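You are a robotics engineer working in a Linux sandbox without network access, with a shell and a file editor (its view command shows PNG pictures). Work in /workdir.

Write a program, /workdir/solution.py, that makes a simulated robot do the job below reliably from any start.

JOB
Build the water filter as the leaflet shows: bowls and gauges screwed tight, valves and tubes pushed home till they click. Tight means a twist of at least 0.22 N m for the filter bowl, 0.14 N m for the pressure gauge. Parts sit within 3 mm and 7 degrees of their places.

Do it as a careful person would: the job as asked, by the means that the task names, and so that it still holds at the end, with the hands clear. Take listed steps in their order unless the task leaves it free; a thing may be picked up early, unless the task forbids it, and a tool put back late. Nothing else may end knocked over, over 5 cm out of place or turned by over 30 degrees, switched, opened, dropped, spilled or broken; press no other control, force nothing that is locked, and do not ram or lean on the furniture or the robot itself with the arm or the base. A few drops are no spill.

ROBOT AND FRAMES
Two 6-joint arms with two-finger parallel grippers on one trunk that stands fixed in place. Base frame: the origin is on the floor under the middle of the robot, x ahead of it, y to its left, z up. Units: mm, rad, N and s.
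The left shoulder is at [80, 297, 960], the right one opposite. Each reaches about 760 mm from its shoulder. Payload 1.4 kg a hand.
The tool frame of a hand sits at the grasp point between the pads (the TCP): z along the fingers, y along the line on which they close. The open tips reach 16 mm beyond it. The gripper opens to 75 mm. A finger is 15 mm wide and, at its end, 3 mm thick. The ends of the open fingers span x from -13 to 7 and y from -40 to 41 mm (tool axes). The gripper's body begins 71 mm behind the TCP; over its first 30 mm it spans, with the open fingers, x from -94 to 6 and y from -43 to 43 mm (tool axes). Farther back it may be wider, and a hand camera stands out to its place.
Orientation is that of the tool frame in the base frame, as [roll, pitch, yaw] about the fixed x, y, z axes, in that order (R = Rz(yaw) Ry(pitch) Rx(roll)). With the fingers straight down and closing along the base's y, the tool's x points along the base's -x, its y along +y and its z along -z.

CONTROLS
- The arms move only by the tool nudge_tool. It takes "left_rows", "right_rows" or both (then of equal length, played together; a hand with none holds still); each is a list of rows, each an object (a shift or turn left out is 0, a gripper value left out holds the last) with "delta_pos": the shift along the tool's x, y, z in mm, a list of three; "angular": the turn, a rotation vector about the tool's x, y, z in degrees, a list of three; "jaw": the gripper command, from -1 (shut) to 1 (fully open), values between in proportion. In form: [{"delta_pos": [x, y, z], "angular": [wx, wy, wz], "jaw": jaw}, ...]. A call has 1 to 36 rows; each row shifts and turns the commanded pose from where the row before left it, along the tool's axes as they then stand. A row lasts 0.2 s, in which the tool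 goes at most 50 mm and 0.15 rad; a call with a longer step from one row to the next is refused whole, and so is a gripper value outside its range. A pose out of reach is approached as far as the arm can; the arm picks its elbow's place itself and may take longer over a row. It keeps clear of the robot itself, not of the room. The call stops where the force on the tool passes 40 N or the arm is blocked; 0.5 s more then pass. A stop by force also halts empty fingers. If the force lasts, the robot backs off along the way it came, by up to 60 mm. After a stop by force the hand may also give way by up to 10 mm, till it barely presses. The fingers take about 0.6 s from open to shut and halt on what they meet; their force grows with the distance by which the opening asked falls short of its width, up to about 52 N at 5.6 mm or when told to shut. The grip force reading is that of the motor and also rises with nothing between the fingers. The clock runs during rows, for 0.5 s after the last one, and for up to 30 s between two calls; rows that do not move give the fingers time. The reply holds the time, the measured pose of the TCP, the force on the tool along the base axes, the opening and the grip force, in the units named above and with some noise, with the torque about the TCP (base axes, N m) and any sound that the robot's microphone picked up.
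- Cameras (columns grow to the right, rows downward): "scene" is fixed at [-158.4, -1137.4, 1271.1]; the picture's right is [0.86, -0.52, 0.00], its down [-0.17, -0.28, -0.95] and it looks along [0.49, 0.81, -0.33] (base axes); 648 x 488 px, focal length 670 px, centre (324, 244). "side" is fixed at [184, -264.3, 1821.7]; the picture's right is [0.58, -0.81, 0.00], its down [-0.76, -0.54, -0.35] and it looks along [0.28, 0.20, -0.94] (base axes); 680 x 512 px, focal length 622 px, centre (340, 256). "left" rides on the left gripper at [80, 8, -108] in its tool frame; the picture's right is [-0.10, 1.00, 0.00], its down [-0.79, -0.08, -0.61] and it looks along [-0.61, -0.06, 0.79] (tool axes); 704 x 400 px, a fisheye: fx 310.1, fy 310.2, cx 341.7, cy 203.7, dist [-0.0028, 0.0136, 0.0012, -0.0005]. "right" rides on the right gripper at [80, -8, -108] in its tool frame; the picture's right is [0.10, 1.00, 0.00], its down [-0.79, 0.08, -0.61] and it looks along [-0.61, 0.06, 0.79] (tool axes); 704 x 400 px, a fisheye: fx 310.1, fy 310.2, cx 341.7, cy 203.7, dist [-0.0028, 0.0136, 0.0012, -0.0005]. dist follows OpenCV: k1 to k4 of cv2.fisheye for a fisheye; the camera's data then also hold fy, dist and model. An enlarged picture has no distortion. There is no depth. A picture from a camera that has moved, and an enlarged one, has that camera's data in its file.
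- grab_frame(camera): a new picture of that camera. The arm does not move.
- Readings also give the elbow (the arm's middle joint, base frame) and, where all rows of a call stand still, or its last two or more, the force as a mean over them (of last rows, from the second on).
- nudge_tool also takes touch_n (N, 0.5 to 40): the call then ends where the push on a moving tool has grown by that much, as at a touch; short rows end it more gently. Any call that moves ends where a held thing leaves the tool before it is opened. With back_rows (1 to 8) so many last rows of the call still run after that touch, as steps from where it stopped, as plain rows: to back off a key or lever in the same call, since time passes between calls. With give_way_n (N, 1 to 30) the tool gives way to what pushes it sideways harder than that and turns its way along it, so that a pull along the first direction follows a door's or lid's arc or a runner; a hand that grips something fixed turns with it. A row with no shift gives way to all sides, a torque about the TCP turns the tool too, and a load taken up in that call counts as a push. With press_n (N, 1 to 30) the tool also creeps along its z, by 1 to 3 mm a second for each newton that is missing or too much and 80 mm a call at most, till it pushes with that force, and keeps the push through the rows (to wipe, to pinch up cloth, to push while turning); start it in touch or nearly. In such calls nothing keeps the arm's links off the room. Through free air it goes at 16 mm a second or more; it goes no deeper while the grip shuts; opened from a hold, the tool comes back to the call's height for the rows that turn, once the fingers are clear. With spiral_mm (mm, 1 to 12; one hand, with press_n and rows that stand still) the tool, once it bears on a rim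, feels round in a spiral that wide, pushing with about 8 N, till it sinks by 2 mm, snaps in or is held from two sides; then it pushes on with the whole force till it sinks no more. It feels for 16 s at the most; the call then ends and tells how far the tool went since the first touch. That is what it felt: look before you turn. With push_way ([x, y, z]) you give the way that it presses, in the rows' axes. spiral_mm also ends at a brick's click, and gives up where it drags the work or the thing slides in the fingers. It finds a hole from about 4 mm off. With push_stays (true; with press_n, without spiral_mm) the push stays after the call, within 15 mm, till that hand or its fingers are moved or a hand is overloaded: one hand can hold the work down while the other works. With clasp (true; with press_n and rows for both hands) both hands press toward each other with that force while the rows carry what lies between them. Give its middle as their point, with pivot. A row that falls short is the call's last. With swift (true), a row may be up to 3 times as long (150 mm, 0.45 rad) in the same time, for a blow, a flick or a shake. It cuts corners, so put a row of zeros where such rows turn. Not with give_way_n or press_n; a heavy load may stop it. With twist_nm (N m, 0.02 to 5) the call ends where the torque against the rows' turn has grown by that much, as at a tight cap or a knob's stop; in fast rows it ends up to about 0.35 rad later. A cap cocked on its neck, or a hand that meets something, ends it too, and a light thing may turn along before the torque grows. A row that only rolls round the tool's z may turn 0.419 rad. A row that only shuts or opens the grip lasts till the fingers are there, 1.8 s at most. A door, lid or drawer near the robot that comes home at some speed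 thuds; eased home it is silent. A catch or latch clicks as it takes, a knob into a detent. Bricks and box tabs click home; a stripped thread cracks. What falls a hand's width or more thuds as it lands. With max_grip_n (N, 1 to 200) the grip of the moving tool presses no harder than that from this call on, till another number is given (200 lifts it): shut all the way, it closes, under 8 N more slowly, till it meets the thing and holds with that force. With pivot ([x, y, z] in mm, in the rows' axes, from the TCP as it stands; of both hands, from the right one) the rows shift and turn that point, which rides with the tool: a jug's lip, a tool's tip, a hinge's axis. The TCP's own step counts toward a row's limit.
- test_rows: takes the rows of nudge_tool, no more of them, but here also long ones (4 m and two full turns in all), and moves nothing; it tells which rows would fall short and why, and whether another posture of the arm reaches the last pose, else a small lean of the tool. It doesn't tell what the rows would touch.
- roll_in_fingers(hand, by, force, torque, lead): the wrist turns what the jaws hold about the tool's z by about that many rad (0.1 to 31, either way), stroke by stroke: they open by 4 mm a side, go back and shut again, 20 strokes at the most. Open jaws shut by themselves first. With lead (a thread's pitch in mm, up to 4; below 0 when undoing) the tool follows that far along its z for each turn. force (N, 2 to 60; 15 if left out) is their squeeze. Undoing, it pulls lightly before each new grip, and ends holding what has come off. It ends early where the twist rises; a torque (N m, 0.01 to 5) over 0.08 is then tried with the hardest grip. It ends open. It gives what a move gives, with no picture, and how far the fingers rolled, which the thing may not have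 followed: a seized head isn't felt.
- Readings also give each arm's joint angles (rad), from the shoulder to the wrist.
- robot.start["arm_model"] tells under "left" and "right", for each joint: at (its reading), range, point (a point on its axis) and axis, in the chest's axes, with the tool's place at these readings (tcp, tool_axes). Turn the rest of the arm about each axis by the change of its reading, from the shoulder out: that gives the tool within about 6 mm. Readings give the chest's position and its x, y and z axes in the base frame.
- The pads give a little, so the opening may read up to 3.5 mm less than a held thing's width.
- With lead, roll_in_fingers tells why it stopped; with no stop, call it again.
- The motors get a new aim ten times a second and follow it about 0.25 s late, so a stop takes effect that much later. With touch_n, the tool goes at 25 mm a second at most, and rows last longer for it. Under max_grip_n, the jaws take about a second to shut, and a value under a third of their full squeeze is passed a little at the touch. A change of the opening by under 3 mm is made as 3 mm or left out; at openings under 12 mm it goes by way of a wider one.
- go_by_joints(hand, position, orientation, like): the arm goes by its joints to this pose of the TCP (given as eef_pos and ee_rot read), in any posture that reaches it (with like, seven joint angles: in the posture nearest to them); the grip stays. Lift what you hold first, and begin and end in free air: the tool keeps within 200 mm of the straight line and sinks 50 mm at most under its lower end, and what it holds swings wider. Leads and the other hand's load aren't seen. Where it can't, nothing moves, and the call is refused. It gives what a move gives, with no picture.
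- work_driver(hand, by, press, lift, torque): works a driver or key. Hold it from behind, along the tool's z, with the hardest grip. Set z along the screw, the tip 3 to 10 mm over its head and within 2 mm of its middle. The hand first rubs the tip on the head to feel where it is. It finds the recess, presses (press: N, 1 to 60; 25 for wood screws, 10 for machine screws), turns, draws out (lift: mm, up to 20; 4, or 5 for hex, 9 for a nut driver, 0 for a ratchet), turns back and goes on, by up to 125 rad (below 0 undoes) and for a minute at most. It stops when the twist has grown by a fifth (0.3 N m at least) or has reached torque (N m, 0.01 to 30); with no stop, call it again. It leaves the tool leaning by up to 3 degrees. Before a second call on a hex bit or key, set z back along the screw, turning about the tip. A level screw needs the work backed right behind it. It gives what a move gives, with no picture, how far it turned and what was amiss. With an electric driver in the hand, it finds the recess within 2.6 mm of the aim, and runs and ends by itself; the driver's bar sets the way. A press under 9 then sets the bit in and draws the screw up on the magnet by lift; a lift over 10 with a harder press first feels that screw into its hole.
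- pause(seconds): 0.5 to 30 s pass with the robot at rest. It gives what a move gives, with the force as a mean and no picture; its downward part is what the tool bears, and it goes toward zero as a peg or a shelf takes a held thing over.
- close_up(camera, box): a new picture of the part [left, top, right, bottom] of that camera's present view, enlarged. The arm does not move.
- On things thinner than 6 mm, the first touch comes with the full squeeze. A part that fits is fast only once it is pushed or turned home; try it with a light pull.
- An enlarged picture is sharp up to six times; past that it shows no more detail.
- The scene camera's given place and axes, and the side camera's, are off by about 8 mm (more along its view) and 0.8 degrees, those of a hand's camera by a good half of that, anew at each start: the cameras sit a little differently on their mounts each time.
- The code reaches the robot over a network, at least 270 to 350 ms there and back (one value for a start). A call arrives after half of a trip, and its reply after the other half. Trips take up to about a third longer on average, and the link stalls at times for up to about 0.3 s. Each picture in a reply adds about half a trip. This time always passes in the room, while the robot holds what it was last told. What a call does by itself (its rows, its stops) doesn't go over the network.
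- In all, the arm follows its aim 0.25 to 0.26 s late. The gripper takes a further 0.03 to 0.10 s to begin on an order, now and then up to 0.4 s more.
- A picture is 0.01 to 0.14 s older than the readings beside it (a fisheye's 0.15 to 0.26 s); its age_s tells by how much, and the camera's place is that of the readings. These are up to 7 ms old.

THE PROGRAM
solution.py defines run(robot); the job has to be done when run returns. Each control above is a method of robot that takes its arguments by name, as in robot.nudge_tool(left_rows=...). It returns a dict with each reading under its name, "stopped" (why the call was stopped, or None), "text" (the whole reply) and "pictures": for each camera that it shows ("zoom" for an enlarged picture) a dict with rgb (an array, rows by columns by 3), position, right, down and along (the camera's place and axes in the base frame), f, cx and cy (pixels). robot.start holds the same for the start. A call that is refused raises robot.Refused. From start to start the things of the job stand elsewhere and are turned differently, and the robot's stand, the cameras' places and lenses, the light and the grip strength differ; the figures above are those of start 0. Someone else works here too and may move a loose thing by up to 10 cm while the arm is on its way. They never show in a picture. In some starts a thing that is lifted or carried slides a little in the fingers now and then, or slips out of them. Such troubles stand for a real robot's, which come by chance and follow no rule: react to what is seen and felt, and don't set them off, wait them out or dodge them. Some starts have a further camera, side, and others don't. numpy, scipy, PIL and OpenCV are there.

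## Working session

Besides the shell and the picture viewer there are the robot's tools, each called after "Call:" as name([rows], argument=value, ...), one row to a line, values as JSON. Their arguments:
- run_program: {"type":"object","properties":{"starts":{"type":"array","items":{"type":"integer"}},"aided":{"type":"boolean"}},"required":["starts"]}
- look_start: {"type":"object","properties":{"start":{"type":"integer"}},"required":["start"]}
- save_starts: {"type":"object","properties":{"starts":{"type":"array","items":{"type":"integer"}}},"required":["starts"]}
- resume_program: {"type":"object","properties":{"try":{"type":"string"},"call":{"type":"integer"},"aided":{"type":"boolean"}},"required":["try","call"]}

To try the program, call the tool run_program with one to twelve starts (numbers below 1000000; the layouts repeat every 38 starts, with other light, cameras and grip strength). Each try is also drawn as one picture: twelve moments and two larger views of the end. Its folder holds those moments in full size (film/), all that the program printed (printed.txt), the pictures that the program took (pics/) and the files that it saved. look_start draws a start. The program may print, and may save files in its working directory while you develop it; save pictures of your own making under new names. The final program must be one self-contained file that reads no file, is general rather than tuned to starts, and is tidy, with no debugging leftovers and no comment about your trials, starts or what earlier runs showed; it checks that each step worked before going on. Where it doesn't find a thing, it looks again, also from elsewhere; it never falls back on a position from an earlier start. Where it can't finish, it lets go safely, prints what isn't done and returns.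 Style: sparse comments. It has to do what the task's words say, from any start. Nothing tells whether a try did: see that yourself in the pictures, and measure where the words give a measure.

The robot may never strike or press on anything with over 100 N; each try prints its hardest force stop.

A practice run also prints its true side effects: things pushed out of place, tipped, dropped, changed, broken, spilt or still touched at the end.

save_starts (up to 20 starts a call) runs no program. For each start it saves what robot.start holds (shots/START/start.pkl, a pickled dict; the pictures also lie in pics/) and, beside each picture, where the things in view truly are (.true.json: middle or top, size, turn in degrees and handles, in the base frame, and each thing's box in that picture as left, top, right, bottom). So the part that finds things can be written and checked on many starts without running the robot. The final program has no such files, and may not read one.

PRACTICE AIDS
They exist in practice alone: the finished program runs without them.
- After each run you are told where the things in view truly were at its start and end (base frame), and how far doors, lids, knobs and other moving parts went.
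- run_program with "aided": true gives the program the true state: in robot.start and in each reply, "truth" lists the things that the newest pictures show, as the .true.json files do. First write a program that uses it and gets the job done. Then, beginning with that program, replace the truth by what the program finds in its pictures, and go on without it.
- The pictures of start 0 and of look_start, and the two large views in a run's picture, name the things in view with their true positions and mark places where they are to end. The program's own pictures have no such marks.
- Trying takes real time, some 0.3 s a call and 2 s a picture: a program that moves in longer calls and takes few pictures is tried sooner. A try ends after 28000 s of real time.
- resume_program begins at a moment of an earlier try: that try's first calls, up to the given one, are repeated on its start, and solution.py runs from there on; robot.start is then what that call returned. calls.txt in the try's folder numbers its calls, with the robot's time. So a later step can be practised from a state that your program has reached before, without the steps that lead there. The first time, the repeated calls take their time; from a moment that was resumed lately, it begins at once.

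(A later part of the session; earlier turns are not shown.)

```bash
cd /workdir/dev; cat p4_arm.py p5_bench.py
```

```text
# ---------------------------------------------------------------- one arm

BASE, OFFSET, SAG, LASH, PLAY, MOUNT = (slice(6 * k, 6 * k + 6) for k in range(6))
PLAY_SD = np.array([0.09, 0.07, 0.07, 0.12, 0.12, 0.12]) * DEG
FRICTION = np.array([0, 0.12, 0.12, 0.55, 0.42, 0.52]) * DEG
STIFFNESS = np.array([330, 250, 250, 10, 10, 10]) * 1000.0
OPEN = 75.0


def read_pose(reply, name):
    T = shift(*reply[name + '_eef_pos'])
    T[:3, :3] = Rotation.from_euler('xyz', reply[name + '_ee_rot']).as_matrix()
    return T


def picture_pose(picture):
    T = shift(*picture['position'])
    T[:3, :3] = Rotation.from_matrix(np.array([picture[k] for k in ('right', 'down', 'along')]).T).as_matrix()
    return T


class Arm:
    """Moves one arm and keeps learning, from its camera, where it truly is.

    The state x holds the error of the base, joint offsets, sag, backlash, passing play and the camera's mount.
    """

    def __init__(self, robot, name):
        self.robot, self.name, self.side = robot, name, 1 if name == 'left' else -1
        self.nominal, self.mount = shift(60, 300 * self.side, 960), camera_mount(self.side)
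        self.lens, self.balance = robot.start['pictures'][name], 1.0
        self.load, self.clicks, self.snags = None, 0, []
        self.x = np.zeros(36)
        self.x[SAG], self.x[LASH] = np.array([0, 0, 0, 0.35, 0.7, 0]) * DEG, np.array([-0.1, -0.04, 0, 0, -0.04, -0.04]) * DEG
        self.P = np.diag(np.r_[50, 110, 10, np.r_[0.4, 0.4, 4, 1.5, 1.5, 1.5, 3, 3, 3, 0.02, 0.08, 0.08, 0.4, 0.6, 0.6, [0.07] * 6] * DEG,
                               PLAY_SD, 5, 5, 5, [0.6 * DEG] * 3] ** 2)
        self.q, self.lean = solve(self.nominal, read_pose(robot.start, name)), np.zeros(6)
        self.command = self.q
        self.note(robot.start)

    def note(self, reply):
        self.reply, self.gap = reply, reply[self.name + '_finger_gap']
        self.clicks += any(sound in str(reply.get('heard')) for sound in ('snap', 'click'))
        self.feel(read_pose(reply, self.name))
        self.squeeze, self.borne = reply[self.name + '_grasp_force'], reply[self.name + '_contact_force'][2]
        if self.load and (self.gap < 5 or 'left the tool' in str(reply.get('stopped')) and self.squeeze < 3):
            part = self.load[0]
            part.home, self.load, self.command = self.T @ self.load[1], None, self.q
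            raise Trouble(f'the {part.kind.name} slipped out of the fingers')

    def feel(self, T):
        q = solve(self.nominal, T)
        keep = np.ones(36)
        keep[PLAY] = np.exp(-np.minimum(abs(q - self.q), 0.15) / 0.4 - norm(q - self.q) / 0.8)
        self.x, self.P = self.x * keep, self.P * np.outer(keep, keep)
        self.P[PLAY, PLAY] += np.diag((1 - keep[PLAY] ** 2) * PLAY_SD ** 2)
        self.lean = np.clip(self.lean + (q - self.q) / (0.15 * DEG), -1, 1)
        self.q, self.torques = q, weight_torques(chain(self.nominal, q))

    # ---- where it is

    def base(self, x):
        return motion(x[..., BASE]) @ shift(-540, 0, -740) @ self.nominal

    def bias(self, x):
        return x[..., OFFSET] + x[..., PLAY] + x[..., SAG] * self.torques + x[..., LASH] * self.lean

    def frames(self, q):
        return chain(self.base(self.x), q + self.bias(self.x))

    def joints(self, T):
        return solve(self.base(self.x), T) - self.bias(self.x)

    @property
    def T(self):
        return self.frames(self.q)[-1]

    @property
    def stand(self):
        return Body([], self.base(self.x) @ inv(self.nominal), STAND)

    def eye(self, x):
        return self.mount @ motion(x[..., MOUNT])

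    def camera(self, x):
        return chain(self.base(x), self.q + self.bias(x))[-1] @ self.eye(x)

    def seeming(self, camera, believed, pivot, x):
        """How the scene seems moved about the pivot if the state is x, and the derivative of that."""
        d = between(shift(*pivot), believed @ inv(camera(x + 1e-5 * np.eye(37, 36, -1))) @ shift(*pivot))
        return d[0], (d[1:] - d[0]).T / 1e-5

    def doubt(self, view, pivot):
        H = self.seeming(self.camera, view.T, pivot, self.x)[1]
        return H @ self.P @ H.T

    def learn(self, view, pivot, fit, noise, camera=None):
        """Takes in a fit. Returns the share of its pose change that is put down to the noise."""
        camera, x = camera or self.camera, self.x
        for _ in range(3):
            d, H = self.seeming(camera, view.T, pivot, x)
            K = inv(np.eye(6) + fit.info @ (H @ self.P @ H.T + noise))
            gain = K @ (fit.pull - fit.info @ (d + H @ (self.x - x)))
            x = self.x + self.P @ H.T @ gain
        P = self.P - self.P @ H.T @ K @ fit.info @ H @ self.P
        self.x, self.P, view.T = x, (P + P.T) / 2, camera(x)
        return noise @ gain

    def look(self, points):
        """An enlarged picture that holds these points."""
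        p = apply(inv(self.camera(self.x)), points)
        xy = np.clip(p[:, :2] / np.maximum(p[:, 2:], 1), (-1.3, -1.7), (1.3, 0.6))
        middle = np.clip((xy.min(0) + xy.max(0)) / 2, -0.65, 0.65)
        half = np.clip(abs(xy - middle).max(), 0.2, 1.1)
        ends = middle + np.array([[-half, 0], [half, 0]])
        uv = ends * (self.lens['f'] * np.arctan(norm(ends)) / norm(ends))[:, None] + [self.lens['cx'], self.lens['cy']]
        height, width = self.lens['rgb'].shape[:2]
        row = int(np.clip(uv[:, 1].mean(), 16, height - 16))
        box = [int(max(uv[0, 0], 0)), row - 15, int(min(uv[1, 0], width)), row + 15]
        for _ in range(3):
            # a picture is older than its readings, so the arm must have been at rest
            before, picture = self.T, self.robot.close_up(camera=self.name, box=box)['pictures']['zoom']
            self.feel(picture_pose(picture) @ inv(self.mount))
            if norm(between(before, self.T) * [1, 1, 1, 150, 150, 150]) < 0.9:
                break
        return View(picture, self.camera(self.x), self.balance)

    def own(self):
        """What of the arm shows in its pictures."""
        return [hand_body(self.gap).at(self.T)] + ([self.load[0].at(self.T @ self.load[1])] if self.load else [])

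    def balls(self, q, gap=None, carried=None):
        """Centres and radii of balls that cover the forearm, the hand and what it carries."""
        F = self.frames(q)
        local = hand_balls(self.gap if gap is None else gap, self.side).copy()
        local[:, 3] += 0.025 * np.maximum(norm(local[:, :3]) - 25, 0)
        if carried:
            points = part_balls(carried[0].kind)
            local = np.vstack([local, np.c_[apply(carried[1], points[:, :3]), points[:, 3]]])
        arm = [apply(F[3], [(0, 0, 0), (0, 0, 40)]), apply(F[2], [(0, 0, z) for z in (60, 130, 190)])]
        return np.concatenate([apply(F[-1], local[:, :3]), *arm], -2), np.r_[local[:, 3], [50] * 5]

    # ---- moving

    def play(self, path, gap=None, free=True, **options):
        """Sends joint aims as rows. Returns why the call was stopped, if it was."""
        # aims out of reach are drawn in toward the shoulder
        path = path + np.outer(np.maximum(LOW[2] - 0.06 - np.array(path)[:, 2], 0), [0, -0.49, 1, -0.51, 0, 0])
        lead_in = np.linspace(self.command, path[0], int(norm(path[0] - self.command) / 0.15) + 1, endpoint=False)
        poses = chain(self.nominal, [*lead_in, *path])[-1]
        steps = between(np.eye(4), inv(poses[:-1]) @ poses[1:])
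        jaw = {} if gap is None else {'jaw': float(np.clip(2 * gap / OPEN - 1, -1, 1))}
        rows = [{'delta_pos': d[:3].tolist(), 'angular': (d[3:] / DEG).tolist(), **jaw} for d in steps]
        before = self.q
        for k in range(0, len(rows), 36):
            self.note(self.robot.nudge_tool(**{self.name + '_rows': rows[k:k + 36]}, **options))
            if self.reply['stopped']:
                self.command = self.q
                return self.reply['stopped']
        self.command = path[-1]
        if free:
            # the aim is only known by the lag that friction allows, and each move lands a little at random
            held = np.clip(self.command - self.q, -FRICTION, FRICTION)
            off = self.q + np.where(abs(self.q - before) > 0.3 * DEG, FRICTION * self.lean, held) - self.command
            self.command = self.command + off * max(0.5, 1 - 0.4 * DEG / (norm(off) + 1e-9))

    def paced(self, waypoints, speed):
        """Joint aims along the waypoints, at most speed mm a row, that lead by the friction's lag."""
        path = np.vstack([np.linspace(a, b, 9)[1:] for a, b in zip([self.q, *waypoints], waypoints)])
        path = np.vstack([self.q, path])
        poses = chain(self.nominal, path)[-1]
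        d = between(poses[:-1], poses[1:])
        turned = np.maximum(norm(d[:, 3:]), abs(np.diff(path, axis=0)).max(1))
        s = np.r_[0, np.cumsum(np.maximum(norm(d[:, :3]) / speed, turned / min(0.11, speed / 150)) + 1e-9)]
        ease = min(s[-1], 2.0)
        u = np.arange(int(s[-1] + ease) + 2) / int(s[-1] + ease + 1) * (s[-1] + ease)
        rate = np.minimum(np.minimum(u[1:] + u[:-1], 2 * (s[-1] + ease) - u[1:] - u[:-1]) / (2 * ease), 1)
        at = np.r_[0, np.cumsum(rate)] / rate.sum() * s[-1]
        aims = np.array([np.interp(at, s, joint) for joint in path.T]).T
        behind = aims[np.maximum(np.arange(1, len(aims)) - 3, 0)]
        return aims[1:] + FRICTION * np.tanh((aims[1:] - behind) / (0.1 * DEG))

    def follow(self, waypoints, speed=36.0, **options):
        aims = self.paced(waypoints, speed)
        return self.play([*aims, aims[-1]], **options)

    def line(self, goal, speed=10.0, **options):
        T = self.T
        d = between(T, goal)
        count = int(norm(d[:3]) / 15 + norm(d[3:]) / 0.1) + 1
        return self.follow([self.joints(moved(T, d * (k + 1) / count)) for k in range(count)], speed, **options)

    def grip(self, force):
        self.play([self.command], 0.0, max_grip_n=force)
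        self.play([self.command] * 2)

    def relax(self, gap=None):
        self.play([self.q] * 2, gap)

    def rates(self, q, point):
        """How a point (tool frame) moves and the tool turns with each joint."""
        T = self.frames(q + 1e-4 * np.eye(7, 6, -1))[-1] @ shift(*point)
        return between(T[0], T[1:]) / 1e-4

    def lead(self, q, point, force, twist=0.0):
        """How far the aims must lead the soft joints to bear down on the point and twist clockwise (N m) about it."""
        return -self.rates(q, point)[:, [2, 5]] @ [force, 1000 * twist] / STIFFNESS

    def twist(self, point):
        """The torque that holds the tool back from turning clockwise about the vertical through the point."""
        lever = -self.T[:3, :3] @ point / 1000
        return (self.reply[self.name + '_torque'] + np.cross(lever, self.reply[self.name + '_contact_force']))[2]

    def creep(self, point, step, rows=1):
        """Shifts a point of the tool a little with the three big joints, which make small steps best."""
        J = self.rates(self.q, point)[:3, :3]
        change = np.r_[np.linalg.solve(J @ J.T + 200 * np.eye(3), J @ step), 0, 0, 0]
        return self.play([self.command + change * min(k / rows, 1) for k in range(1, rows + 2)], free=False)

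    def hover(self, point, goal, tolerance):
        for _ in range(10):
            d = goal - apply(self.T, point)
            if norm(d * [1, 1, 0.6]) < tolerance:
                break
            stopped = self.creep(point, d * max(0.5, 1 - 1.5 / norm(d)))
            self.ease(stopped or norm((self.frames(self.command)[-1] - self.T)[:3, 3]) > 11)

    def ease(self, held_back):
        """Gives up a move that should have been free and has met something."""
        if held_back or self.borne > 14:
            self.relax()
            raise Trouble('the hand is held back')

    def settle(self, goal, tolerance, point=(0, 0, 0)):
        """Corrects until that point of the tool is within the tolerance."""
        last = np.inf
        for _ in range(4):
            d = between(self.T @ shift(*point), goal @ shift(*point))
            if norm(d[:3]) < 4 + tolerance and norm(d[3:]) < (0.6 + 0.4 * tolerance) * DEG:
                break
            self.ease(norm(d[:3]) > max(10, 0.7 * last) or self.line(goal))
            last = norm(d[:3])
        self.hover(point, apply(goal, point), tolerance)


# ---------------------------------------------------------------- finding things and ways

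STANDOFF, SPARE = 48.0, 13.0


def blobs(mask, least):
    _, _, stats, centres = cv2.connectedComponentsWithStats(mask.astype(np.uint8))
    return centres[1:][stats[1:, 4] >= least]


def corners(centre, radius):
    return centre + radius * np.vstack([np.eye(3), -np.eye(3)])


def manifold_guesses(view):
    """Poses of the manifold that three evenly spaced blue spots suggest."""
    spots, guesses = view.on_level(blobs(closeness(view.tint, PAINT['blue']) > 0.45, 6), 56.0)[:40], []
    for a, b in itertools.permutations(spots, 2):
        miss = norm(spots - (a + b) / 2).min()
        if 115 < norm(a - b) < 215 and miss < 8 and a[1] - b[1] > abs(a[0] - b[0]):
            yaw = np.arctan2(b[0] - a[0], a[1] - b[1])
            guesses.append((miss + abs(norm(a - b) - 160) / 6, shift(*(a + b)[:2] / 2) @ rz(yaw) @ shift(-NECKS[1][0])))
    return [T for _, T in sorted(guesses, key=lambda g: g[0])[:8]]


def guesses(view, kind, rests, others, count):
    """The rest poses at which the picture's colours best suit this kind of part."""
    new = view.unexplained(others)
    maps = {p: cv2.GaussianBlur(closeness(view.tint, PAINT[p]) * new, (0, 0), 2) for p in {probe[-1] for probe in kind.probes}}
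    anything = cv2.dilate(np.max(list(maps.values()), 0), np.ones((9, 9)))
    x, y = grid(np.arange(BENCH_X[0] + 10, BENCH_X[1] - 10, 5.0), np.arange(BENCH_Y[0] + 15, BENCH_Y[1] - 10, 5.0))
    poses, scores = [], []
    for rest in rests:
        middle = apply(rest, [0, 0, kind.height / 2])
        p = np.c_[x, y, 0 * x] + middle
        uv = view.pixel(p)
        keep = view.shows(uv, 10) & (norm(p - view.T[:3, 3]) < 650)
        if kind is not GASKET:
            keep &= anything[tuple(np.clip(uv, 0, view.size - 1).astype(int).T[::-1])] > 0.4
        keep[keep] = clearance(p[keep, None], 0, others, -10) > 3
        for yaw in np.arange(0, 360, 360 if rest[2, 2] > 0.5 else 10) * DEG * keep.any():
            T = rz(yaw) @ rest
            side = unit(np.cross(view.T[:3, 3] - p[keep], T[:3, 2]))
            toward, score = np.cross(T[:3, 2], side), 0
            for *at, ahead, aside, weight, paint in kind.probes:
                uv = view.pixel(p[keep] - middle + apply(T, at) + ahead * toward + aside * side)
                score += weight * view.shows(uv) * maps[paint][tuple(np.clip(uv, 0, view.size - 1).astype(int).T[::-1])]
            best = np.argsort(-score)[:300]
            poses += list(shift(x[keep][best], y[keep][best]) @ T)
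            scores += list(score[best] / sum(max(probe[-2], 0) for probe in kind.probes))
    chosen = []
    for k in np.argsort(scores)[::-1][:3000]:
        if scores[k] < 0.22 or len(chosen) == count:
< truncated lines 299-313 >
... T from the eye."""
    middle = apply(T, [0, 0, kind.height / 2])
    heading = np.arctan2(T[1, 2], T[0, 2])
    if kind is GASKET:
        return [shift(*(eye + (middle - eye) * (eye[2] - r[2, 3] - 3) / (eye[2] - middle[2]))[:2]) @ r for r in kind.rests]
    if abs(T[2, 2]) > 0.7:
        return [T] if kind.round else [T @ rz(a) for a in HEADINGS[::2]]
    return [shift(*middle[:2]) @ rz(heading + a) @ rest for rest in kind.rests if rest[2, 2] < 0.5
            for a in (0, np.pi)[:1 + (kind is BOWL)]]


def weigh(view, body, others, prior, clear=0.5):
    """Fits a body to the picture. Returns how well it is borne out (0 to 1), and the fit."""
    fit = view.fit([body], others, body.centre, prior)
    shown, colour = view.cover(body.at(motion(fit.step, body.centre) @ body.T), others)
    return np.sqrt(fit.share * colour) * min(shown / clear, fit.count / 20, 1) - 0.005 * fit.strain, fit


class Bench:
    """What is known of the bench, and how the arms get about over it."""

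    def __init__(self, robot):
        self.robot, self.rng = robot, np.random.default_rng(0)
        self.arms = [Arm(robot, 'left'), Arm(robot, 'right')]
        self.parts = [Part(k) for k in [GASKET] * 3 + [BOWL] * 3 + VALVES + TUBES + CARTRIDGES[::-1] + [GAUGE] * 2]
        self.leaflet = LEAFLET.at(shift(85))
        self.furniture = [MANIFOLD, self.leaflet]
        self.surveyed = False

    def bodies(self, *leave):
        return self.furniture + [p for p in self.parts if p.T is not None and p not in leave]

    def placed(self, kind):
        return [p for p in self.parts if p.kind is kind and p.T is not None]

    def obstacles(self, arm, *leave):
        other = self.arms[arm is self.arms[0]].frames(self.arms[arm is self.arms[0]].q)
        limbs = [Body([], other[-1], [box((-125, 105), (-65, 65), (-215, 16), 'any')]),
                 Body([], other[2], [Rod(60, 0, FORE + 40, 'any')])]
        return self.bodies(*leave) + limbs + [arm.stand, WALL]

    # ---- ways

    def room(self, arm, q, gap=None):
        unseen = max([p.kind.height for p in self.lost()], default=0.0) if self.surveyed else 130.0
        return clearance(*arm.balls(q, gap, arm.load), self.obstacles(arm), unseen)

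    def route(self, arm, goal, gap):
        """Joint waypoints to the goal that keep clear of everything."""
        ends = np.array([arm.q, goal])
        tips, tight = arm.frames(ends)[-1][:, :3, 3], self.room(arm, ends, gap) - 1.5

        def clear(a, b):
            q = np.linspace(a, b, int(abs(b - a).max() / 0.04) + 2)
            need = (tight + 0.2 * norm(arm.frames(q)[-1][:, None, :3, 3] - tips)).min(1)
            return all((self.room(arm, q[k::3], gap) >= np.minimum(need[k::3], 22)).all() for k in range(min(3, len(q))))

        if clear(*ends):
            return [goal]
        for noise in (0.08, 0.25, 0.5):
            raised = np.c_[ends[:, 0], [[-0.25, 1.35, 1.3, 0, 0]] * 2]
            vias = ends + self.rng.uniform(0.1, 1, (24, 2, 1)) * (raised - ends) * self.rng.uniform(0.3, 1, (24, 2, 6))
            vias = np.clip(vias + self.rng.normal(0, noise, vias.shape), LOW + 0.1, HIGH - 0.1)
            near = [list(itertools.islice((v for v in sorted(vias[:, k], key=lambda v: norm(v - ends[k])) if clear(ends[k], v)), 8))
                    for k in (0, 1)]
            ways = [[a, goal] for a in near[0]] + [[arm.q, b] for b in near[1]] + [[a, b] for a in near[0] for b in near[1]]
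            for a, b in sorted(ways, key=lambda w: norm(np.diff([arm.q, *w, goal], axis=0)).sum()):
                if clear(a, b):
                    return [a, b, goal]
        raise Trouble('no free way')

    def travel(self, arm, goal, gap=None):
        """Moves to joint angles; the fingers take the given opening on the way."""
        way = self.route(arm, goal, None if gap is None else max(gap, arm.gap))
        if arm.follow(way, 28.0 if arm.load else 36.0, gap=gap):
            raise Trouble('the arm met something on its way')

    def back_off(self, arm):
        """Takes an empty hand out of a tight place, each time by the roomiest straight way."""
        arm.relax(min(arm.gap + SPARE * (arm.squeeze > 3), OPEN))
        for _ in range(3):
            if self.room(arm, arm.q[None])[0] > 18:
                return
            back = -arm.T[:3, 2]
            ways = unit(np.vstack([back, Z, back + Z + self.rng.normal(0, 0.8, (40, 3))]))
            q = arm.joints(shift(*np.multiply.outer(ways.T, [6, 14, 26, 40])) @ arm.T)
            worth = self.room(arm, q).mean(1) + 3 * ways @ back + self.rng.normal(0, 0.5, len(ways)) - 99 * (slack(q).min(1) < 0.03)
            arm.follow(list(q[np.argmax(worth)]), 10.0)

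    def rest_pose(self, arm):
        return np.array([0.75 * arm.side, -0.3, 1.6, 1.35, 0, 0])

    def use(self, arm):
        """Takes the other arm out of the way."""
        other = self.arms[arm is self.arms[0]]
        if abs(other.q - self.rest_pose(other)).max() > 0.1:
            self.travel(other, self.rest_pose(other))

    def face(self, arm, target, distance, whim=0.3):
        """Moves to a pose from which the camera has a free view of the target; whim makes it vary."""
        self.use(arm)
        n, rand = 500, self.rng.uniform
        out = target - arm.base(arm.x)[:3, 3]
        T = aim(np.arctan2(out[1], out[0]) + rand(-1, 1, n), rand(-0.2, 1.0, n), rand(-1.2, 1.2, n))
        sight = (T @ arm.mount @ rx(rand(0.2, 0.5, n)))[:, :3, 2]
        eyes = target - sight * distance * rand(0.9, 1.3, (n, 1))
        T[:, :3, 3] = eyes - T[:, :3, :3] @ arm.mount[:3, 3]
        q = arm.joints(T)
        cost = 2 * sight[:, 2] + 0.15 * norm(q - arm.q) + norm(eyes - target) / distance + rand(0, whim, n)
        cost[(slack(q) < 0.15) | (sight[:, 2] > -0.4)] = np.inf
        for k in np.argsort(cost)[:min(60, np.isfinite(cost).sum())]:
            if self.room(arm, q[k:k + 1], OPEN)[0] > 24 and cast(eyes[k], sight[k:k + 1], self.bodies())[0] > norm(eyes[k] - target) - 70:
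                return self.travel(arm, q[k])
        raise Trouble('no place to look from')

    # ---- seeing

    def fix(self, arm, view, pivot):
        """Corrects the arm's pose by what the picture shows of the manifold."""
        marks = [MANIFOLD] + [p for p in self.parts if p.fitted and p.kind in [BOWL, *VALVES]]
        others = [b for b in self.bodies() if b not in marks] + arm.own()
        fit = view.fit(marks, others, pivot, 2 * arm.doubt(view, pivot) + spread(1, 0.2))
        if fit.share < 0.45 or fit.count < 25:
            return False
        arm.learn(view, pivot, fit, spread(0.25, 0.08))
        return True

    def around(self, arm, part, T):
        """What may hide the part or lie behind it; a tube stands in something."""
        foot = [STUMP.at(shift(*T[:2, 3]))] if part.kind in TUBES and T[2, 2] > 0.7 and T[2, 3] > 2 else []
        return self.bodies(part) + arm.own() + foot

    def see(self, arm, view, part, poses, least=0.5, clear=0.4):
        """Takes the best of these poses for the part, if the picture bears it out."""
        fits = []
        for T in poses:
            pivot, noise = apply(T, part.middle), looseness(part.kind, T, part.doubt)
            prior = 2 * arm.doubt(view, pivot) + noise + spread(1.0, 0.5)
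            worth, fit = weigh(view, part.at(T), self.around(arm, part, T), prior, clear)
            if worth > least and all(norm(p.centre - pivot - fit.step[:3]) > 10 for p in self.placed(part.kind) if p is not part):
                fits.append((worth * fit.count ** 0.3, fit, T, pivot, noise))
        if fits:
            _, fit, T, pivot, noise = max(fits, key=lambda f: f[0])
            part.T = motion(arm.learn(view, pivot, fit, noise + spread(0.5, 0.5)), pivot) @ T
            part.T = self.right_way(view, part, part.T, self.around(arm, part, T))
        return bool(fits)

    def vacant(self, p):
        inside = BENCH_X[0] + 5 < p[0] < BENCH_X[1] and abs(p[1]) < BENCH_Y[1] - 10
        return inside and all(body.gap(p) > -2 for body in self.bodies())

    def right_way(self, view, part, T, others):
        """Tells a valve's ends apart by its lever, which reaches farther toward the upper one."""
        if part.sure:
            return T
        ways = [T, T @ shift(z=part.kind.height) @ rx(np.pi)]
        scores = [view.agreement(part.at(way), others)[1] + 4 * (way[2, 1] < -0.3 or way[2, 2] > 0.7) for way in ways]
        part.sure = abs(scores[0] - scores[1]) > 12
        return ways[np.argmax(scores)]

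    def first_sight(self, arm):
        """Finds the manifold with this arm's camera, and the camera's colour balance."""
        view = arm.look(corners(np.zeros(3), 400))
        pixels = view.rgb[::4, ::4].reshape(-1, 3)
        bright = pixels[np.argsort(-pixels.min(1))[:len(pixels) // 25]]
        view.recolour(170 / np.median(bright, 0))
        fits = [(view.fit([MANIFOLD.at(T)], [LEAFLET.at(T @ shift(85))] + arm.own(), T[:3, 3], spread(18, 4)), T)
                for T in manifold_guesses(view)]
        fit, T = max(fits, key=lambda f: f[0].count * f[0].share, default=(Fit(), None))
        if fit.share < 0.5 or fit.count < 40:
            return False
        step, info = between(np.eye(4), motion(fit.step, T[:3, 3]) @ T), inv(spread(4, 1))
        arm.learn(view, np.zeros(3), Fit(step, info=info, pull=info @ step), spread(1, 0.2))
        uv = view.pixel([(-40, y, DECK) for y in range(-120, 121, 8)])
        arm.balance = view.balance * 182 / np.quantile(sample(view.rgb, uv[None])[0], 0.6, 0)
        return True

    def see_fingers(self, arm, view):
        tool = copy.copy(view)
        tool.T, tool.ground = arm.eye(arm.x), 'any'
        H = arm.seeming(arm.eye, tool.T, np.zeros(3), arm.x)[1]
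        fit = tool.fit([hand_body(arm.gap).at(np.eye(4))], [], np.zeros(3), 2 * H @ arm.P @ H.T + spread(0.7, 0.2))
        if fit.share > 0.5:
            arm.learn(tool, np.zeros(3), fit, spread(0.8, 1.0), arm.eye)
            view.T = arm.camera(arm.x)
        return fit.share > 0.5

    def calibrate(self, arm):
        self.use(arm)
        for heading, shoulder in [(-0.55, -0.3), (-0.3, -0.45), (-0.85, -0.4), (-0.5, 0.0), (0.0, -0.5)]:
            self.travel(arm, np.array([heading * arm.side, shoulder, 1.35 - shoulder, 1.4, 0, 0]), OPEN)
            if self.first_sight(arm):
                break
        else:
            raise Trouble('the manifold is not to be seen')
        fixes = fingers = 0
        for _ in range(14):
            with contextlib.suppress(Trouble):
                self.face(arm, np.array([0, self.rng.uniform(-60, 60), 30]), 300, 3.0)
            view = arm.look(np.vstack([corners(np.zeros(3), 130), corners(arm.T[:3, 3], 45)]))
            fingers += self.see_fingers(arm, view)
            fixes += self.fix(arm, view, np.zeros(3))
            if fixes >= 6 and fingers >= 2:
                break
        if fixes < 4:
            raise Trouble('the manifold is not seen well enough')
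        self.see_leaflet(arm, arm.look(np.array([(60, -260, 0), (60, 260, 0), (170, 0, 130)])))

    def search(self, arm, view, least, thorough):
        """Looks for the lost parts in a wide picture, and makes sure of each in an enlarged one."""
        eye = view.T[:3, 3]
        for kind in dict.fromkeys(p.kind for p in self.lost()):
            missing, found = [p for p in self.lost() if p.kind is kind], []
            usual = [r for r in kind.rests if any(abs(r[2, 2] - p.home[2, 2]) < 0.5 for p in missing)]
            for guess in guesses(view, kind, kind.rests if thorough else usual, self.bodies() + arm.own(), len(missing) + 2):
                for T in alike(kind, guess, eye) if kind is BOWL else [guess]:
                    pivot = apply(T, kind.middle)
                    prior = arm.doubt(view, pivot) + looseness(kind, T, 7)
                    worth, fit = weigh(view, kind.at(T), self.around(arm, missing[0], T), prior, least + 0.2)
                    odd = 0.12 * all(abs(T[2, 2] - r[2, 2]) > 0.5 for r in usual)
                    found.append((worth - odd, least + odd, motion(fit.step * [1, 1, 0, 0, 0, 1], pivot) @ T))
            for worth, needed, T in sorted(found, key=lambda f: -f[0]):
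                if missing and worth > least - 0.1 and self.vacant(apply(T, kind.middle)):
                    missing[0].doubt, missing[0].sure = 5.0, kind.round
                    closer = arm.look(corners(apply(T, kind.middle), 1.2 * kind.radius + 15))
                    if self.see(arm, closer, missing[0], alike(kind, T, eye), needed, least + 0.2):
                        missing.pop(0)

    def review(self, arm, view):
        """Forgets loose parts that should show plainly in the picture and do not."""
        for part in self.parts:
            if part.T is not None and not part.fitted and norm(part.centre - view.T[:3, 3]) < 420:
                others = self.around(arm, part, part.T)
                if view.cover(part, others)[0] > 0.8:
                    prior = 2 * arm.doubt(view, part.centre) + looseness(part.kind, part.T, 5)
                    if weigh(view, part, others, prior)[0] < 0.3:
                        part.home, part.T = part.T, None

    def lost(self):
        return [p for p in self.parts if p.T is None and not any(arm.load and arm.load[0] is p for arm in self.arms)]

    def survey(self):
        """Looks over the bench until every part is found."""
        places = np.array([(x, y * s, 20) for s in (1, -1) for x, y in ((-120, 110), (-130, 380), (110, 390))], float)
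        if self.surveyed and self.lost():
            near = self.lost()[0].home[:3, 3]
            places = np.vstack([[*near[:2], 20], places[np.argsort(norm(places - near))]])
        for turn, place in itertools.product(range(4), places):
            if not self.lost():
                break
            arm = self.arms[int(place[1] < 0)]
            with contextlib.suppress(Trouble):
                self.face(arm, place, 360 - 30 * turn, 0.3 + turn)
                view = arm.look(corners(place, 220))
                self.review(arm, view)
                self.search(arm, view, max(0.62 - 0.05 * turn, 0.5), turn > 0)

    def find_furniture(self):
        """Places the rack under the gaskets and the holder round the tubes."""
        for body, kinds, across in ((RACK, [GASKET], 90), (HOLDER, TUBES, 0)):
            spots = [p.T[:3, 3] for p in self.parts if p.kind in kinds and p.T is not None and p.T[2, 3] > 2]
            if len(spots) > 1:
                a, b = max(itertools.combinations(spots, 2), key=lambda ends: norm(ends[0] - ends[1]))
                self.furniture.append(body.at(shift(*(a + b)[:2] / 2) @ rz(np.arctan2(b[1] - a[1], b[0] - a[0]) + across * DEG)))

    def see_leaflet(self, arm, view):
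        pivot = self.leaflet.T[:3, 3]
        fit = view.fit([self.leaflet], [MANIFOLD] + arm.own(), pivot, spread([6, 20, 0.3], [0.1, 0.1, 2]))
        if fit.share > 0.5 and fit.count > 25:
            self.leaflet.T = motion(fit.step * [1, 1, 0, 0, 0, 1], pivot) @ self.leaflet.T
```

```bash
cd /workdir/dev; sed -n 50,75p p5_bench.py; cat p6_plan.py p7_hand.py
```

```text
            scores += list(score[best] / sum(max(probe[-2], 0) for probe in kind.probes))
    chosen = []
    for k in np.argsort(scores)[::-1][:3000]:
        if scores[k] < 0.22 or len(chosen) == count:
            break
        here = apply(poses[k], kind.middle)
        if all(norm(apply(T, kind.middle) - here) > 0.6 * kind.radius for T in chosen):
            chosen.append(poses[k])
    return chosen


def looseness(kind, T, mm):
    """How a resting part may be off: mostly along the bench, and turned if that shows."""
    spin = 0.01 if kind.round and abs(T[2, 2]) > 0.7 else min(1.5 * mm, 10)
    return spread([mm, mm, 0.4 + mm / 15], [0.3 + mm / 15, 0.3 + mm / 15, spin])


def alike(kind, T, eye):
    """The rest poses that look much like T from the eye."""
    middle = apply(T, [0, 0, kind.height / 2])
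    heading = np.arctan2(T[1, 2], T[0, 2])
    if kind is GASKET:
        return [shift(*(eye + (middle - eye) * (eye[2] - r[2, 3] - 3) / (eye[2] - middle[2]))[:2]) @ r for r in kind.rests]
    if abs(T[2, 2]) > 0.7:
        return [T] if kind.round else [T @ rz(a) for a in HEADINGS[::2]]
    return [shift(*middle[:2]) @ rz(heading + a) @ rest for rest in kind.rests if rest[2, 2] < 0.5
# ---------------------------------------------------------------- choosing grasps

Move = collections.namedtuple('Move', 'cost arm grip heading goal last')


class Seat:
    """Where a part is to end, and heights above that: where it enters its fitting, up to where it then
    slides freely, where it is brought in, and where it is let go."""

    def __init__(self, kind, at, z, entry, free, lift, drop=0.0):
        self.kind, self.T, self.begun, self.part, self.strokes = kind, shift(*at, z), None, None, []
        self.entry, self.free, self.lift, self.drop = entry, free, lift, drop

    @property
    def turns(self):
        return self.strokes[-1][0] if self.strokes else 0.0


def steps():
    """The leaflet's steps, in order."""
    return [[Seat(GASKET, p, DECK, 19.4, 14, 45, drop=9) for p in NECKS],
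            [Seat(k, p, NECK_TOP, 15.1, 0, 30) for k, p in zip(CARTRIDGES, NECKS)],
            [Seat(BOWL, p, DECK + 6, 13.4, 8.7, 112, drop=8) for p in NECKS],
            [Seat(GAUGE, p, DECK, 10.8, 5, 26) for p in STUDS],
            [Seat(k, p, DECK + 4, 15.7, 1, 35) for k, p in zip(VALVES, STUBS)],
            [Seat(k, p, DECK + 34, 18, 2, 48) for k, p in zip(TUBES, STUBS)]]


def penalty(margin, least, poor, good):
    """What a small margin costs: little down to a poor one, then steeply more."""
    want = np.maximum((good - margin) / (good - poor), 0)
    return np.where(margin > least, 3 * want ** 2 + 25 * np.maximum(want - 1, 0), np.inf)


@functools.cache
def possible(kind):
    """Which grasps leave the hand clear of the part itself."""
    free = np.zeros(kind.grasps.shape[:2], bool)
    for k, width in enumerate(kind.widths):
        poses = [(kind.grasps[k], width + 1, 0.2), (kind.grasps[k] @ shift(z=-15), width + SPARE, 1)]
        free[k] = np.all([clearance(apply(T, hand_balls(gap, 0)[:, :3]), hand_balls(gap, 0)[:, 3], [kind.at(np.eye(4))], -1e3) > least
                          for T, gap, least in poses], 0)
    return free


class Planner:
    """Finds the way of a part to its seat, by up to two rests on the bench."""

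    def __init__(self, bench, part):
        self.bench, self.part, self.kind = bench, part, part.kind
        steep = np.minimum(abs(self.kind.tilts), abs(np.pi - self.kind.tilts))
        self.each = (1 + 0.3 * steep ** 2 + 8 * (self.kind.levels > self.kind.height))[:, None]

    def over_bench(self, T):
        free, up = possible(self.kind).copy(), (T @ self.kind.grasps)[..., 2, :]
        for width in np.unique(self.kind.widths):
            balls, some = hand_balls(width + SPARE, 0), self.kind.widths == width
            free[some] &= (up[some] @ np.c_[balls[:, :3], np.ones(len(balls))].T - balls[:, 3]).min(-1) > 0.5
        return free

    def reach(self, T, allowed, lift=30.0):
        """Cost of each hand, grip and heading for the part at T, by the joints alone."""
        cost, tools = np.full((2, *allowed.shape), np.inf), T @ self.kind.grasps[allowed]
        for side, arm in enumerate(self.bench.arms):
            margin = slack(arm.joints(tools))
            some = margin > 0.03
            for way in (shift(z=lift) @ tools[some], tools[some] @ shift(z=-STANDOFF)):
                margin[some] = np.minimum(margin[some], slack(arm.joints(way)) + 0.02)
            snagged = sum((norm(tools[:, :3, 3] - S[:3, 3]) < 70) & (np.sum(tools[:, :3, :3] * S[:3, :3], (1, 2)) > 2.85) for S in arm.snags)
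            cost[side][allowed] = penalty(margin, 0.03, 0.1, 0.45) + 3 * snagged
        return cost

    def crowding(self, T, cost, ways, weight=1.0):
        """Adds the cost of what stands near the hand at T and after these moves (up, back)."""
        for side, arm in enumerate(self.bench.arms):
            bodies = self.bench.bodies(self.part) + [WALL, arm.stand]
            for width in np.unique(self.kind.widths):
                some = np.isfinite(cost[side]) & (self.kind.widths == width)[:, None]
                if some.any():
                    tools = T @ self.kind.grasps[some]
                    room = [clearance(*arm.balls(arm.joints(shift(z=up) @ tools @ shift(z=-back)), width + (SPARE if up == 0 else 0)),
                                      bodies, -4, 12) for up, back in ways]
                    cost[side][some] += weight * penalty(np.min(room, 0), -1.5, 1.5, 10)
        return cost

    def handling(self, T, lift=30.0):
        ways = [(0, 0), (0, STANDOFF / 2), (0, STANDOFF), (lift / 2, 0), (lift, 0)]
        return self.crowding(T, self.reach(T, self.over_bench(T), lift), ways)

    def finishing(self, seat):
        cost = self.handling(shift(z=seat.drop) @ seat.T, seat.lift - seat.drop) + 1.5 * self.each
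        tilts = self.kind.tilts[:, None]
        # a push should be straight, and a ring seen edge-on is hard to place
        return cost + (self.kind in VALVES + TUBES) * 3 * tilts ** 2 + (self.kind is GASKET) * 40 * np.maximum(tilts - 0.45, 0)

    def wrench(self, T):
        """The arm, the first grasp and the clockwise angle of the strokes that best screw the part at T."""
        allowed, ways = self.over_bench(T) & (self.kind.widths == self.kind.widths.min())[:, None], [(0, 0), (0, STANDOFF / 2), (0, STANDOFF)]
        cost = [self.crowding(S, self.reach(S, allowed, 0.0), ways, 6.0) for S in T @ rz(np.array([0, 5, 10]) * DEG)]
        cost, spans = np.stack(cost, -1).reshape(2, -1, 72), np.arange(4, 22)
        worst = np.maximum.accumulate([np.roll(cost, k, -1) for k in range(22)])[spans]
        total = worst + 90 / spans[:, None, None, None] + 2 * self.each
        span, side, grip, heading = best = np.unravel_index(np.argmin(total), total.shape)
        if np.isinf(total[best]):
            raise Trouble('no way to turn it')
        return self.bench.arms[side], rz(5 * heading * DEG) @ self.kind.grasps[grip, 0], 5 * spans[span] * DEG

    def rests(self, lying, step):
        """Free places to put the part down: poses, their rough costs, and the cost of using them."""
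        kind, radius = self.kind, self.kind.widths.max() / 2
        x, y = grid(np.arange(BENCH_X[0] + radius + 22, 200, step), np.arange(-480, 481, step + 10))
        ways = [rz(a) @ rest for rest in kind.rests if rest[2, 2] < 0.5 for a in HEADINGS[::2]] if lying else [shift()]
        for way in ways:
            allowed = self.over_bench(way) if lying or kind.round else np.repeat(self.over_bench(way).any(1)[:, None], 24, 1)
            axis = np.c_[x, y, 0 * x + 3][:, None] + apply(way, np.outer(np.linspace(0, kind.height, 5), Z)) * [1, 1, 0]
            room = clearance(axis, radius, self.bench.bodies(self.part), -1e3, 60)
            edge = np.minimum(axis[..., 0] - BENCH_X[0], BENCH_Y[1] - abs(axis[..., 1])).min(1)
            for k in np.flatnonzero((room > 16) & (edge > radius + 20)):
                T = shift(x[k], y[k]) @ way
                cost, price = self.reach(T, allowed), 1 + lying + 20 / room[k] + 40 / edge[k] + 8 * (kind in TUBES)
                for j in range(0, 24, 24 if lying or kind.round else 2):
                    yield T @ rz(HEADINGS[j]), np.where(self.over_bench(way) if j == 0 else possible(kind), np.roll(cost, -j, -1), np.inf), price

    def spare(self, arm):
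        """Where the held part can be put down as it is held: where it came from, or else at a free place."""
        homes = [] if self.kind in TUBES else [self.part.home]
        others = (T @ rz(a) for lying in (False, True) for T, *_ in sorted(self.rests(lying, 60), key=lambda r: r[2])
                  for a in HEADINGS[:24 if self.kind.round else 1])
        for T in itertools.chain(homes, others):
            q = arm.joints(shift(z=[0, 30]) @ T @ inv(arm.load[1]))
            if slack(q).min() > 0.03 and clearance(*arm.balls(q), self.bench.obstacles(arm), -4).min() > 0:
                return T
        raise Trouble('no place to put it down')

    def plan(self, seat):
        """The next move, with the cost of all that remain."""
        def least(cost):
            return cost.min(-1, keepdims=True) if self.kind.round else cost

        spins = np.array([0, 7.5 * DEG][:1 + self.kind.round])
        start, end = np.concatenate([self.handling(self.part.T @ rz(a)) for a in spins], -1), self.finishing(seat)
        poses, costs, prices, exact = [seat.T], [end], [0.0], {0}
        for rests, extra in (([], 4.5), (self.rests(False, 40), 11), (self.rests(True, 90), 18), (self.rests(True, 47), np.inf)):
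            for T, cost, price in rests:
                if np.isfinite(cost).any():
                    poses.append(T), costs.append(cost.astype(np.float32)), prices.append(price)
            table = np.array([least(c) for c in costs], np.float32)
            for _ in range(80):
                # onward[n][k]: the least cost from resting at place k, with n more moves at most
                onward = [np.r_[0, [np.inf] * (len(poses) - 1)]]
                leave = [table[0]]
                for _ in range(2):
                    onward.append(np.r_[0, (table[1:] + self.each + leave[-1]).min((1, 2, 3), initial=np.inf) + prices[1:]])
                    leave.append((table + onward[-1][:, None, None, None]).min(0))
                here, way = least(start), []
                for n in (2, 1, 0):
                    total = here + self.each + leave[n]
                    grip = np.unravel_index(np.argmin(total), total.shape)
                    way.append((total[grip], grip, int(np.argmin(table[(slice(None), *grip)] + onward[n]))))
                    here = table[way[-1][2]]
                    if way[-1][2] == 0:
                        break
                rough = {k for *_, k in way} - exact
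                if not rough or np.isinf(way[0][0]):
                    break
                for k in rough:
                    costs[k] = self.handling(poses[k])
                    table[k] = least(costs[k])
                exact |= rough
            total, (side, grip, heading), k = way[0]
            if not rough and total < least(end).min() + extra:
                take, put = (c[side, grip].argmin() if self.kind.round else heading for c in (start, costs[k]))
                take = np.add.outer(spins, HEADINGS).flat[take]
                return Move(total, self.bench.arms[side], grip, take, poses[k] @ rz(HEADINGS[put] - take), k == 0)
        raise Trouble('no way to take it there')


# ---------------------------------------------------------------- handling

def spun(prior, kind, T):
    """A round part's turn about its own axis does not show; a valve's may be a little off."""
    axis = np.outer(np.r_[0, 0, 0, T[:3, 2]], np.r_[0, 0, 0, T[:3, 2]])
    return (np.eye(6) - axis) @ prior @ (np.eye(6) - axis) + (not kind.round) * (3 * DEG) ** 2 * axis


class Hands(Bench):
    """Takes parts, carries them and puts them down."""

    def refresh(self, arm, part):
        """Looks at a part and its neighbours from above. Returns whether all are where they were."""
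        near = [p for p in self.parts if p.T is not None and not p.fitted and norm(p.centre - part.centre) < 170]
        before = [p.centre for p in near]
        self.face(arm, part.centre, 250)
        view = arm.look(corners(part.centre, 150))
        self.review(arm, view)
        for p in sorted(near, key=lambda p: p is part):
            if p.T is not None:
                p.doubt = 3.0
                self.see(arm, view, p, [p.T], 0.6, 0.7)
        return all(p.T is not None and norm(p.centre - c) < 6 for p, c in zip(near, before))

    def take(self, arm, part, grip, heading):
        kind, grasp, back = part.kind, rz(heading) @ part.kind.grasps[grip, 0], shift(z=-STANDOFF)
        self.use(arm)
        self.travel(arm, arm.joints(part.T @ grasp @ back), min(kind.widths[grip] + SPARE, OPEN))
        part.home = part.T
        for part.doubt in (4.0, 1.5, 1.0):
            arm.settle(part.T @ grasp @ back, 3.0)
            view = arm.look(corners(part.centre, 1.1 * part.radius + 12))
            if not self.see(arm, view, part, [part.T] if part.sure else alike(kind, part.T, view.T[:3, 3]), 0.36):
                part.T = None
            if part.T is None or norm(between(part.home, part.T)[3:]) > 20 * DEG:
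                raise Trouble(f'the {kind.name} is not as it was')
            if part.doubt < 4 and norm(between(arm.T, part.T @ grasp @ back)[:3]) < 5:
                break
        self.reach_in(arm, part.T @ grasp)
        arm.grip(kind.force)
        if kind is GASKET and arm.gap > 41:
            # a ring squashes in the grip, so the fingertips have met its rack
            arm.relax(kind.widths[grip] + SPARE)
            arm.settle(shift(z=3) @ part.T @ grasp, 1.2)
            arm.grip(kind.force)
        arm.load, part.home, part.T = (part, inv(arm.T) @ part.T), part.T, None
        part.gripped = arm.load[1]
        if not kind.widths[grip] * (0.5 if kind is GASKET else 0.95) - 4 < arm.gap < kind.widths[grip] + 4:
            arm.load = None
            raise Trouble(f'the fingers missed the {kind.name}')
        self.lift(arm, self.held(arm)[2, 3] + 1)
        self.measure_grip(arm)

    def lift(self, arm, least=0.0):
        """Raises the held part straight up, clear of the manifold's fittings. One that will not come is let go."""
        part, (x, y, z) = arm.load[0], self.held(arm)[:3, 3]
        clear = (100 + 50 * (part.kind is BOWL)) * (MANIFOLD.gap([x, y, 10]) < 0)
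        if z < max(clear, least):
            part.fast = bool(arm.line(shift(z=30) @ arm.T, free=False) or self.held(arm)[2, 3] < z + 13)
            if part.fast:
                self.let_go(arm)
                raise Trouble(f'the {part.kind.name} does not come up')
        if self.held(arm)[2, 3] < clear:
            arm.line(shift(z=clear - self.held(arm)[2, 3]) @ arm.T)

    def reach_in(self, arm, goal):
        arm.settle(goal @ shift(z=-14), 2.0)
        arm.settle(goal, 1.2)

    def held(self, arm):
        return arm.T @ arm.load[1]

    def squashed(self, arm):
        return arm.load[0].kind is GASKET and arm.gap < 51

    def look_held(self, arm, extra=()):
        return arm.look(np.vstack([apply(self.held(arm), part_balls(arm.load[0].kind)[:, :3]), corners(arm.T[:3, 3], 50), *extra]))

    def see_held(self, arm, view, prior=None):
        """Corrects how the part lies in the fingers. Every fit starts from how it was gripped, lest errors add up."""
        part, pivot = arm.load[0], arm.T[:3, 3]
        view.T, view.contrast = arm.camera(arm.x), 0.01
        if prior is None:
            prior = spread([2, 0.5, 2], [1, 6, 1], arm.T) if part.kind is GASKET else spread([0.8, 0.5, 0.8], [1, 1, 1], arm.T)
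        T = arm.T @ part.gripped
        fit = view.fit([part.at(T)], self.bodies() + arm.own()[:1], pivot, spun(prior, part.kind, T))
        if fit.share < 0.4 + 0.015 * norm(fit.step[:3]) or fit.count < 20 or self.squashed(arm):
            return 0.0
        if part.kind is not GAUGE or norm(fit.step[:3]) > 2:
            arm.load = part, inv(arm.T) @ motion(fit.step, pivot) @ T
        return fit.share

    def measure_grip(self, arm):
        """Finds out, where the held part shows all round, whether it has slid."""
        if self.squashed(arm):
            return
        part, view = arm.load[0], self.look_held(arm)
        close = self.see_held(arm, view, None if part.kind is GASKET else spread([1.5, 1, 1.5], [1.2, 2.5, 1.2], arm.T))
        load = arm.load
        if close > 0.9 or self.see_held(arm, view, spread([5, 1, 5], [2, 9, 2], arm.T)) < close + 0.1:
            arm.load = load
        part.gripped = arm.load[1]

    def let_go(self, arm):
        """Opens the fingers a little and backs them off."""
        arm.relax()
        part = arm.load[0]
        part.T, arm.load = self.held(arm), None
        arm.relax(min(max(arm.gap, part.kind.widths.min()) + SPARE, OPEN))
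        arm.line(arm.T @ shift(z=-STANDOFF))

    def bring(self, arm, T):
        self.travel(arm, arm.joints(T @ inv(arm.load[1])))

    def lower(self, arm, goal, height, rows=3):
        """Takes the held part's lower end straight to a height above its goal."""
        return arm.creep(arm.load[1][:3, 3], goal[:3, 3] + height * Z - self.held(arm)[:3, 3], rows)

    def put_down(self, arm, T):
        part = arm.load[0]
        self.bring(arm, shift(z=30) @ T)
        self.measure_grip(arm)
        arm.settle(shift(z=8) @ T @ inv(arm.load[1]), 1.5)
        self.lower(arm, T, -3)
        self.let_go(arm)
        part.T = part.home = shift(*(part.centre - apply(T, part.middle))[:2]) @ T

    def look_over(self, arm, at):
        """Looks at the held part and the manifold round a place, and corrects what is known of both."""
        view = self.look_held(arm, [[(0, np.clip(at[1] + y, -180, 180), DECK) for y in (-120, 120)], corners(at, 60)])
        self.fix(arm, view, at)
        return self.see_held(arm, view)

    def align(self, arm, goal):
        """Brings the held part to a pose over the manifold."""
        for turn in range(6):
            arm.settle(goal @ inv(arm.load[1]), 1.5 if turn else 2.5, arm.load[1][:3, 3])
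            before = self.held(arm)
            seen = self.look_over(arm, goal[:3, 3] - 20 * Z)
            if not seen:
                self.measure_grip(arm)
            miss = between(self.held(arm), goal)
            if seen and norm(between(before, self.held(arm))[:3]) < 2 and norm(miss[:2]) < 3 and norm(miss[3:]) < 2 * DEG:
                return
        if not seen or norm(miss[:2]) > 5:
            raise Trouble('the part could not be lined up')
```

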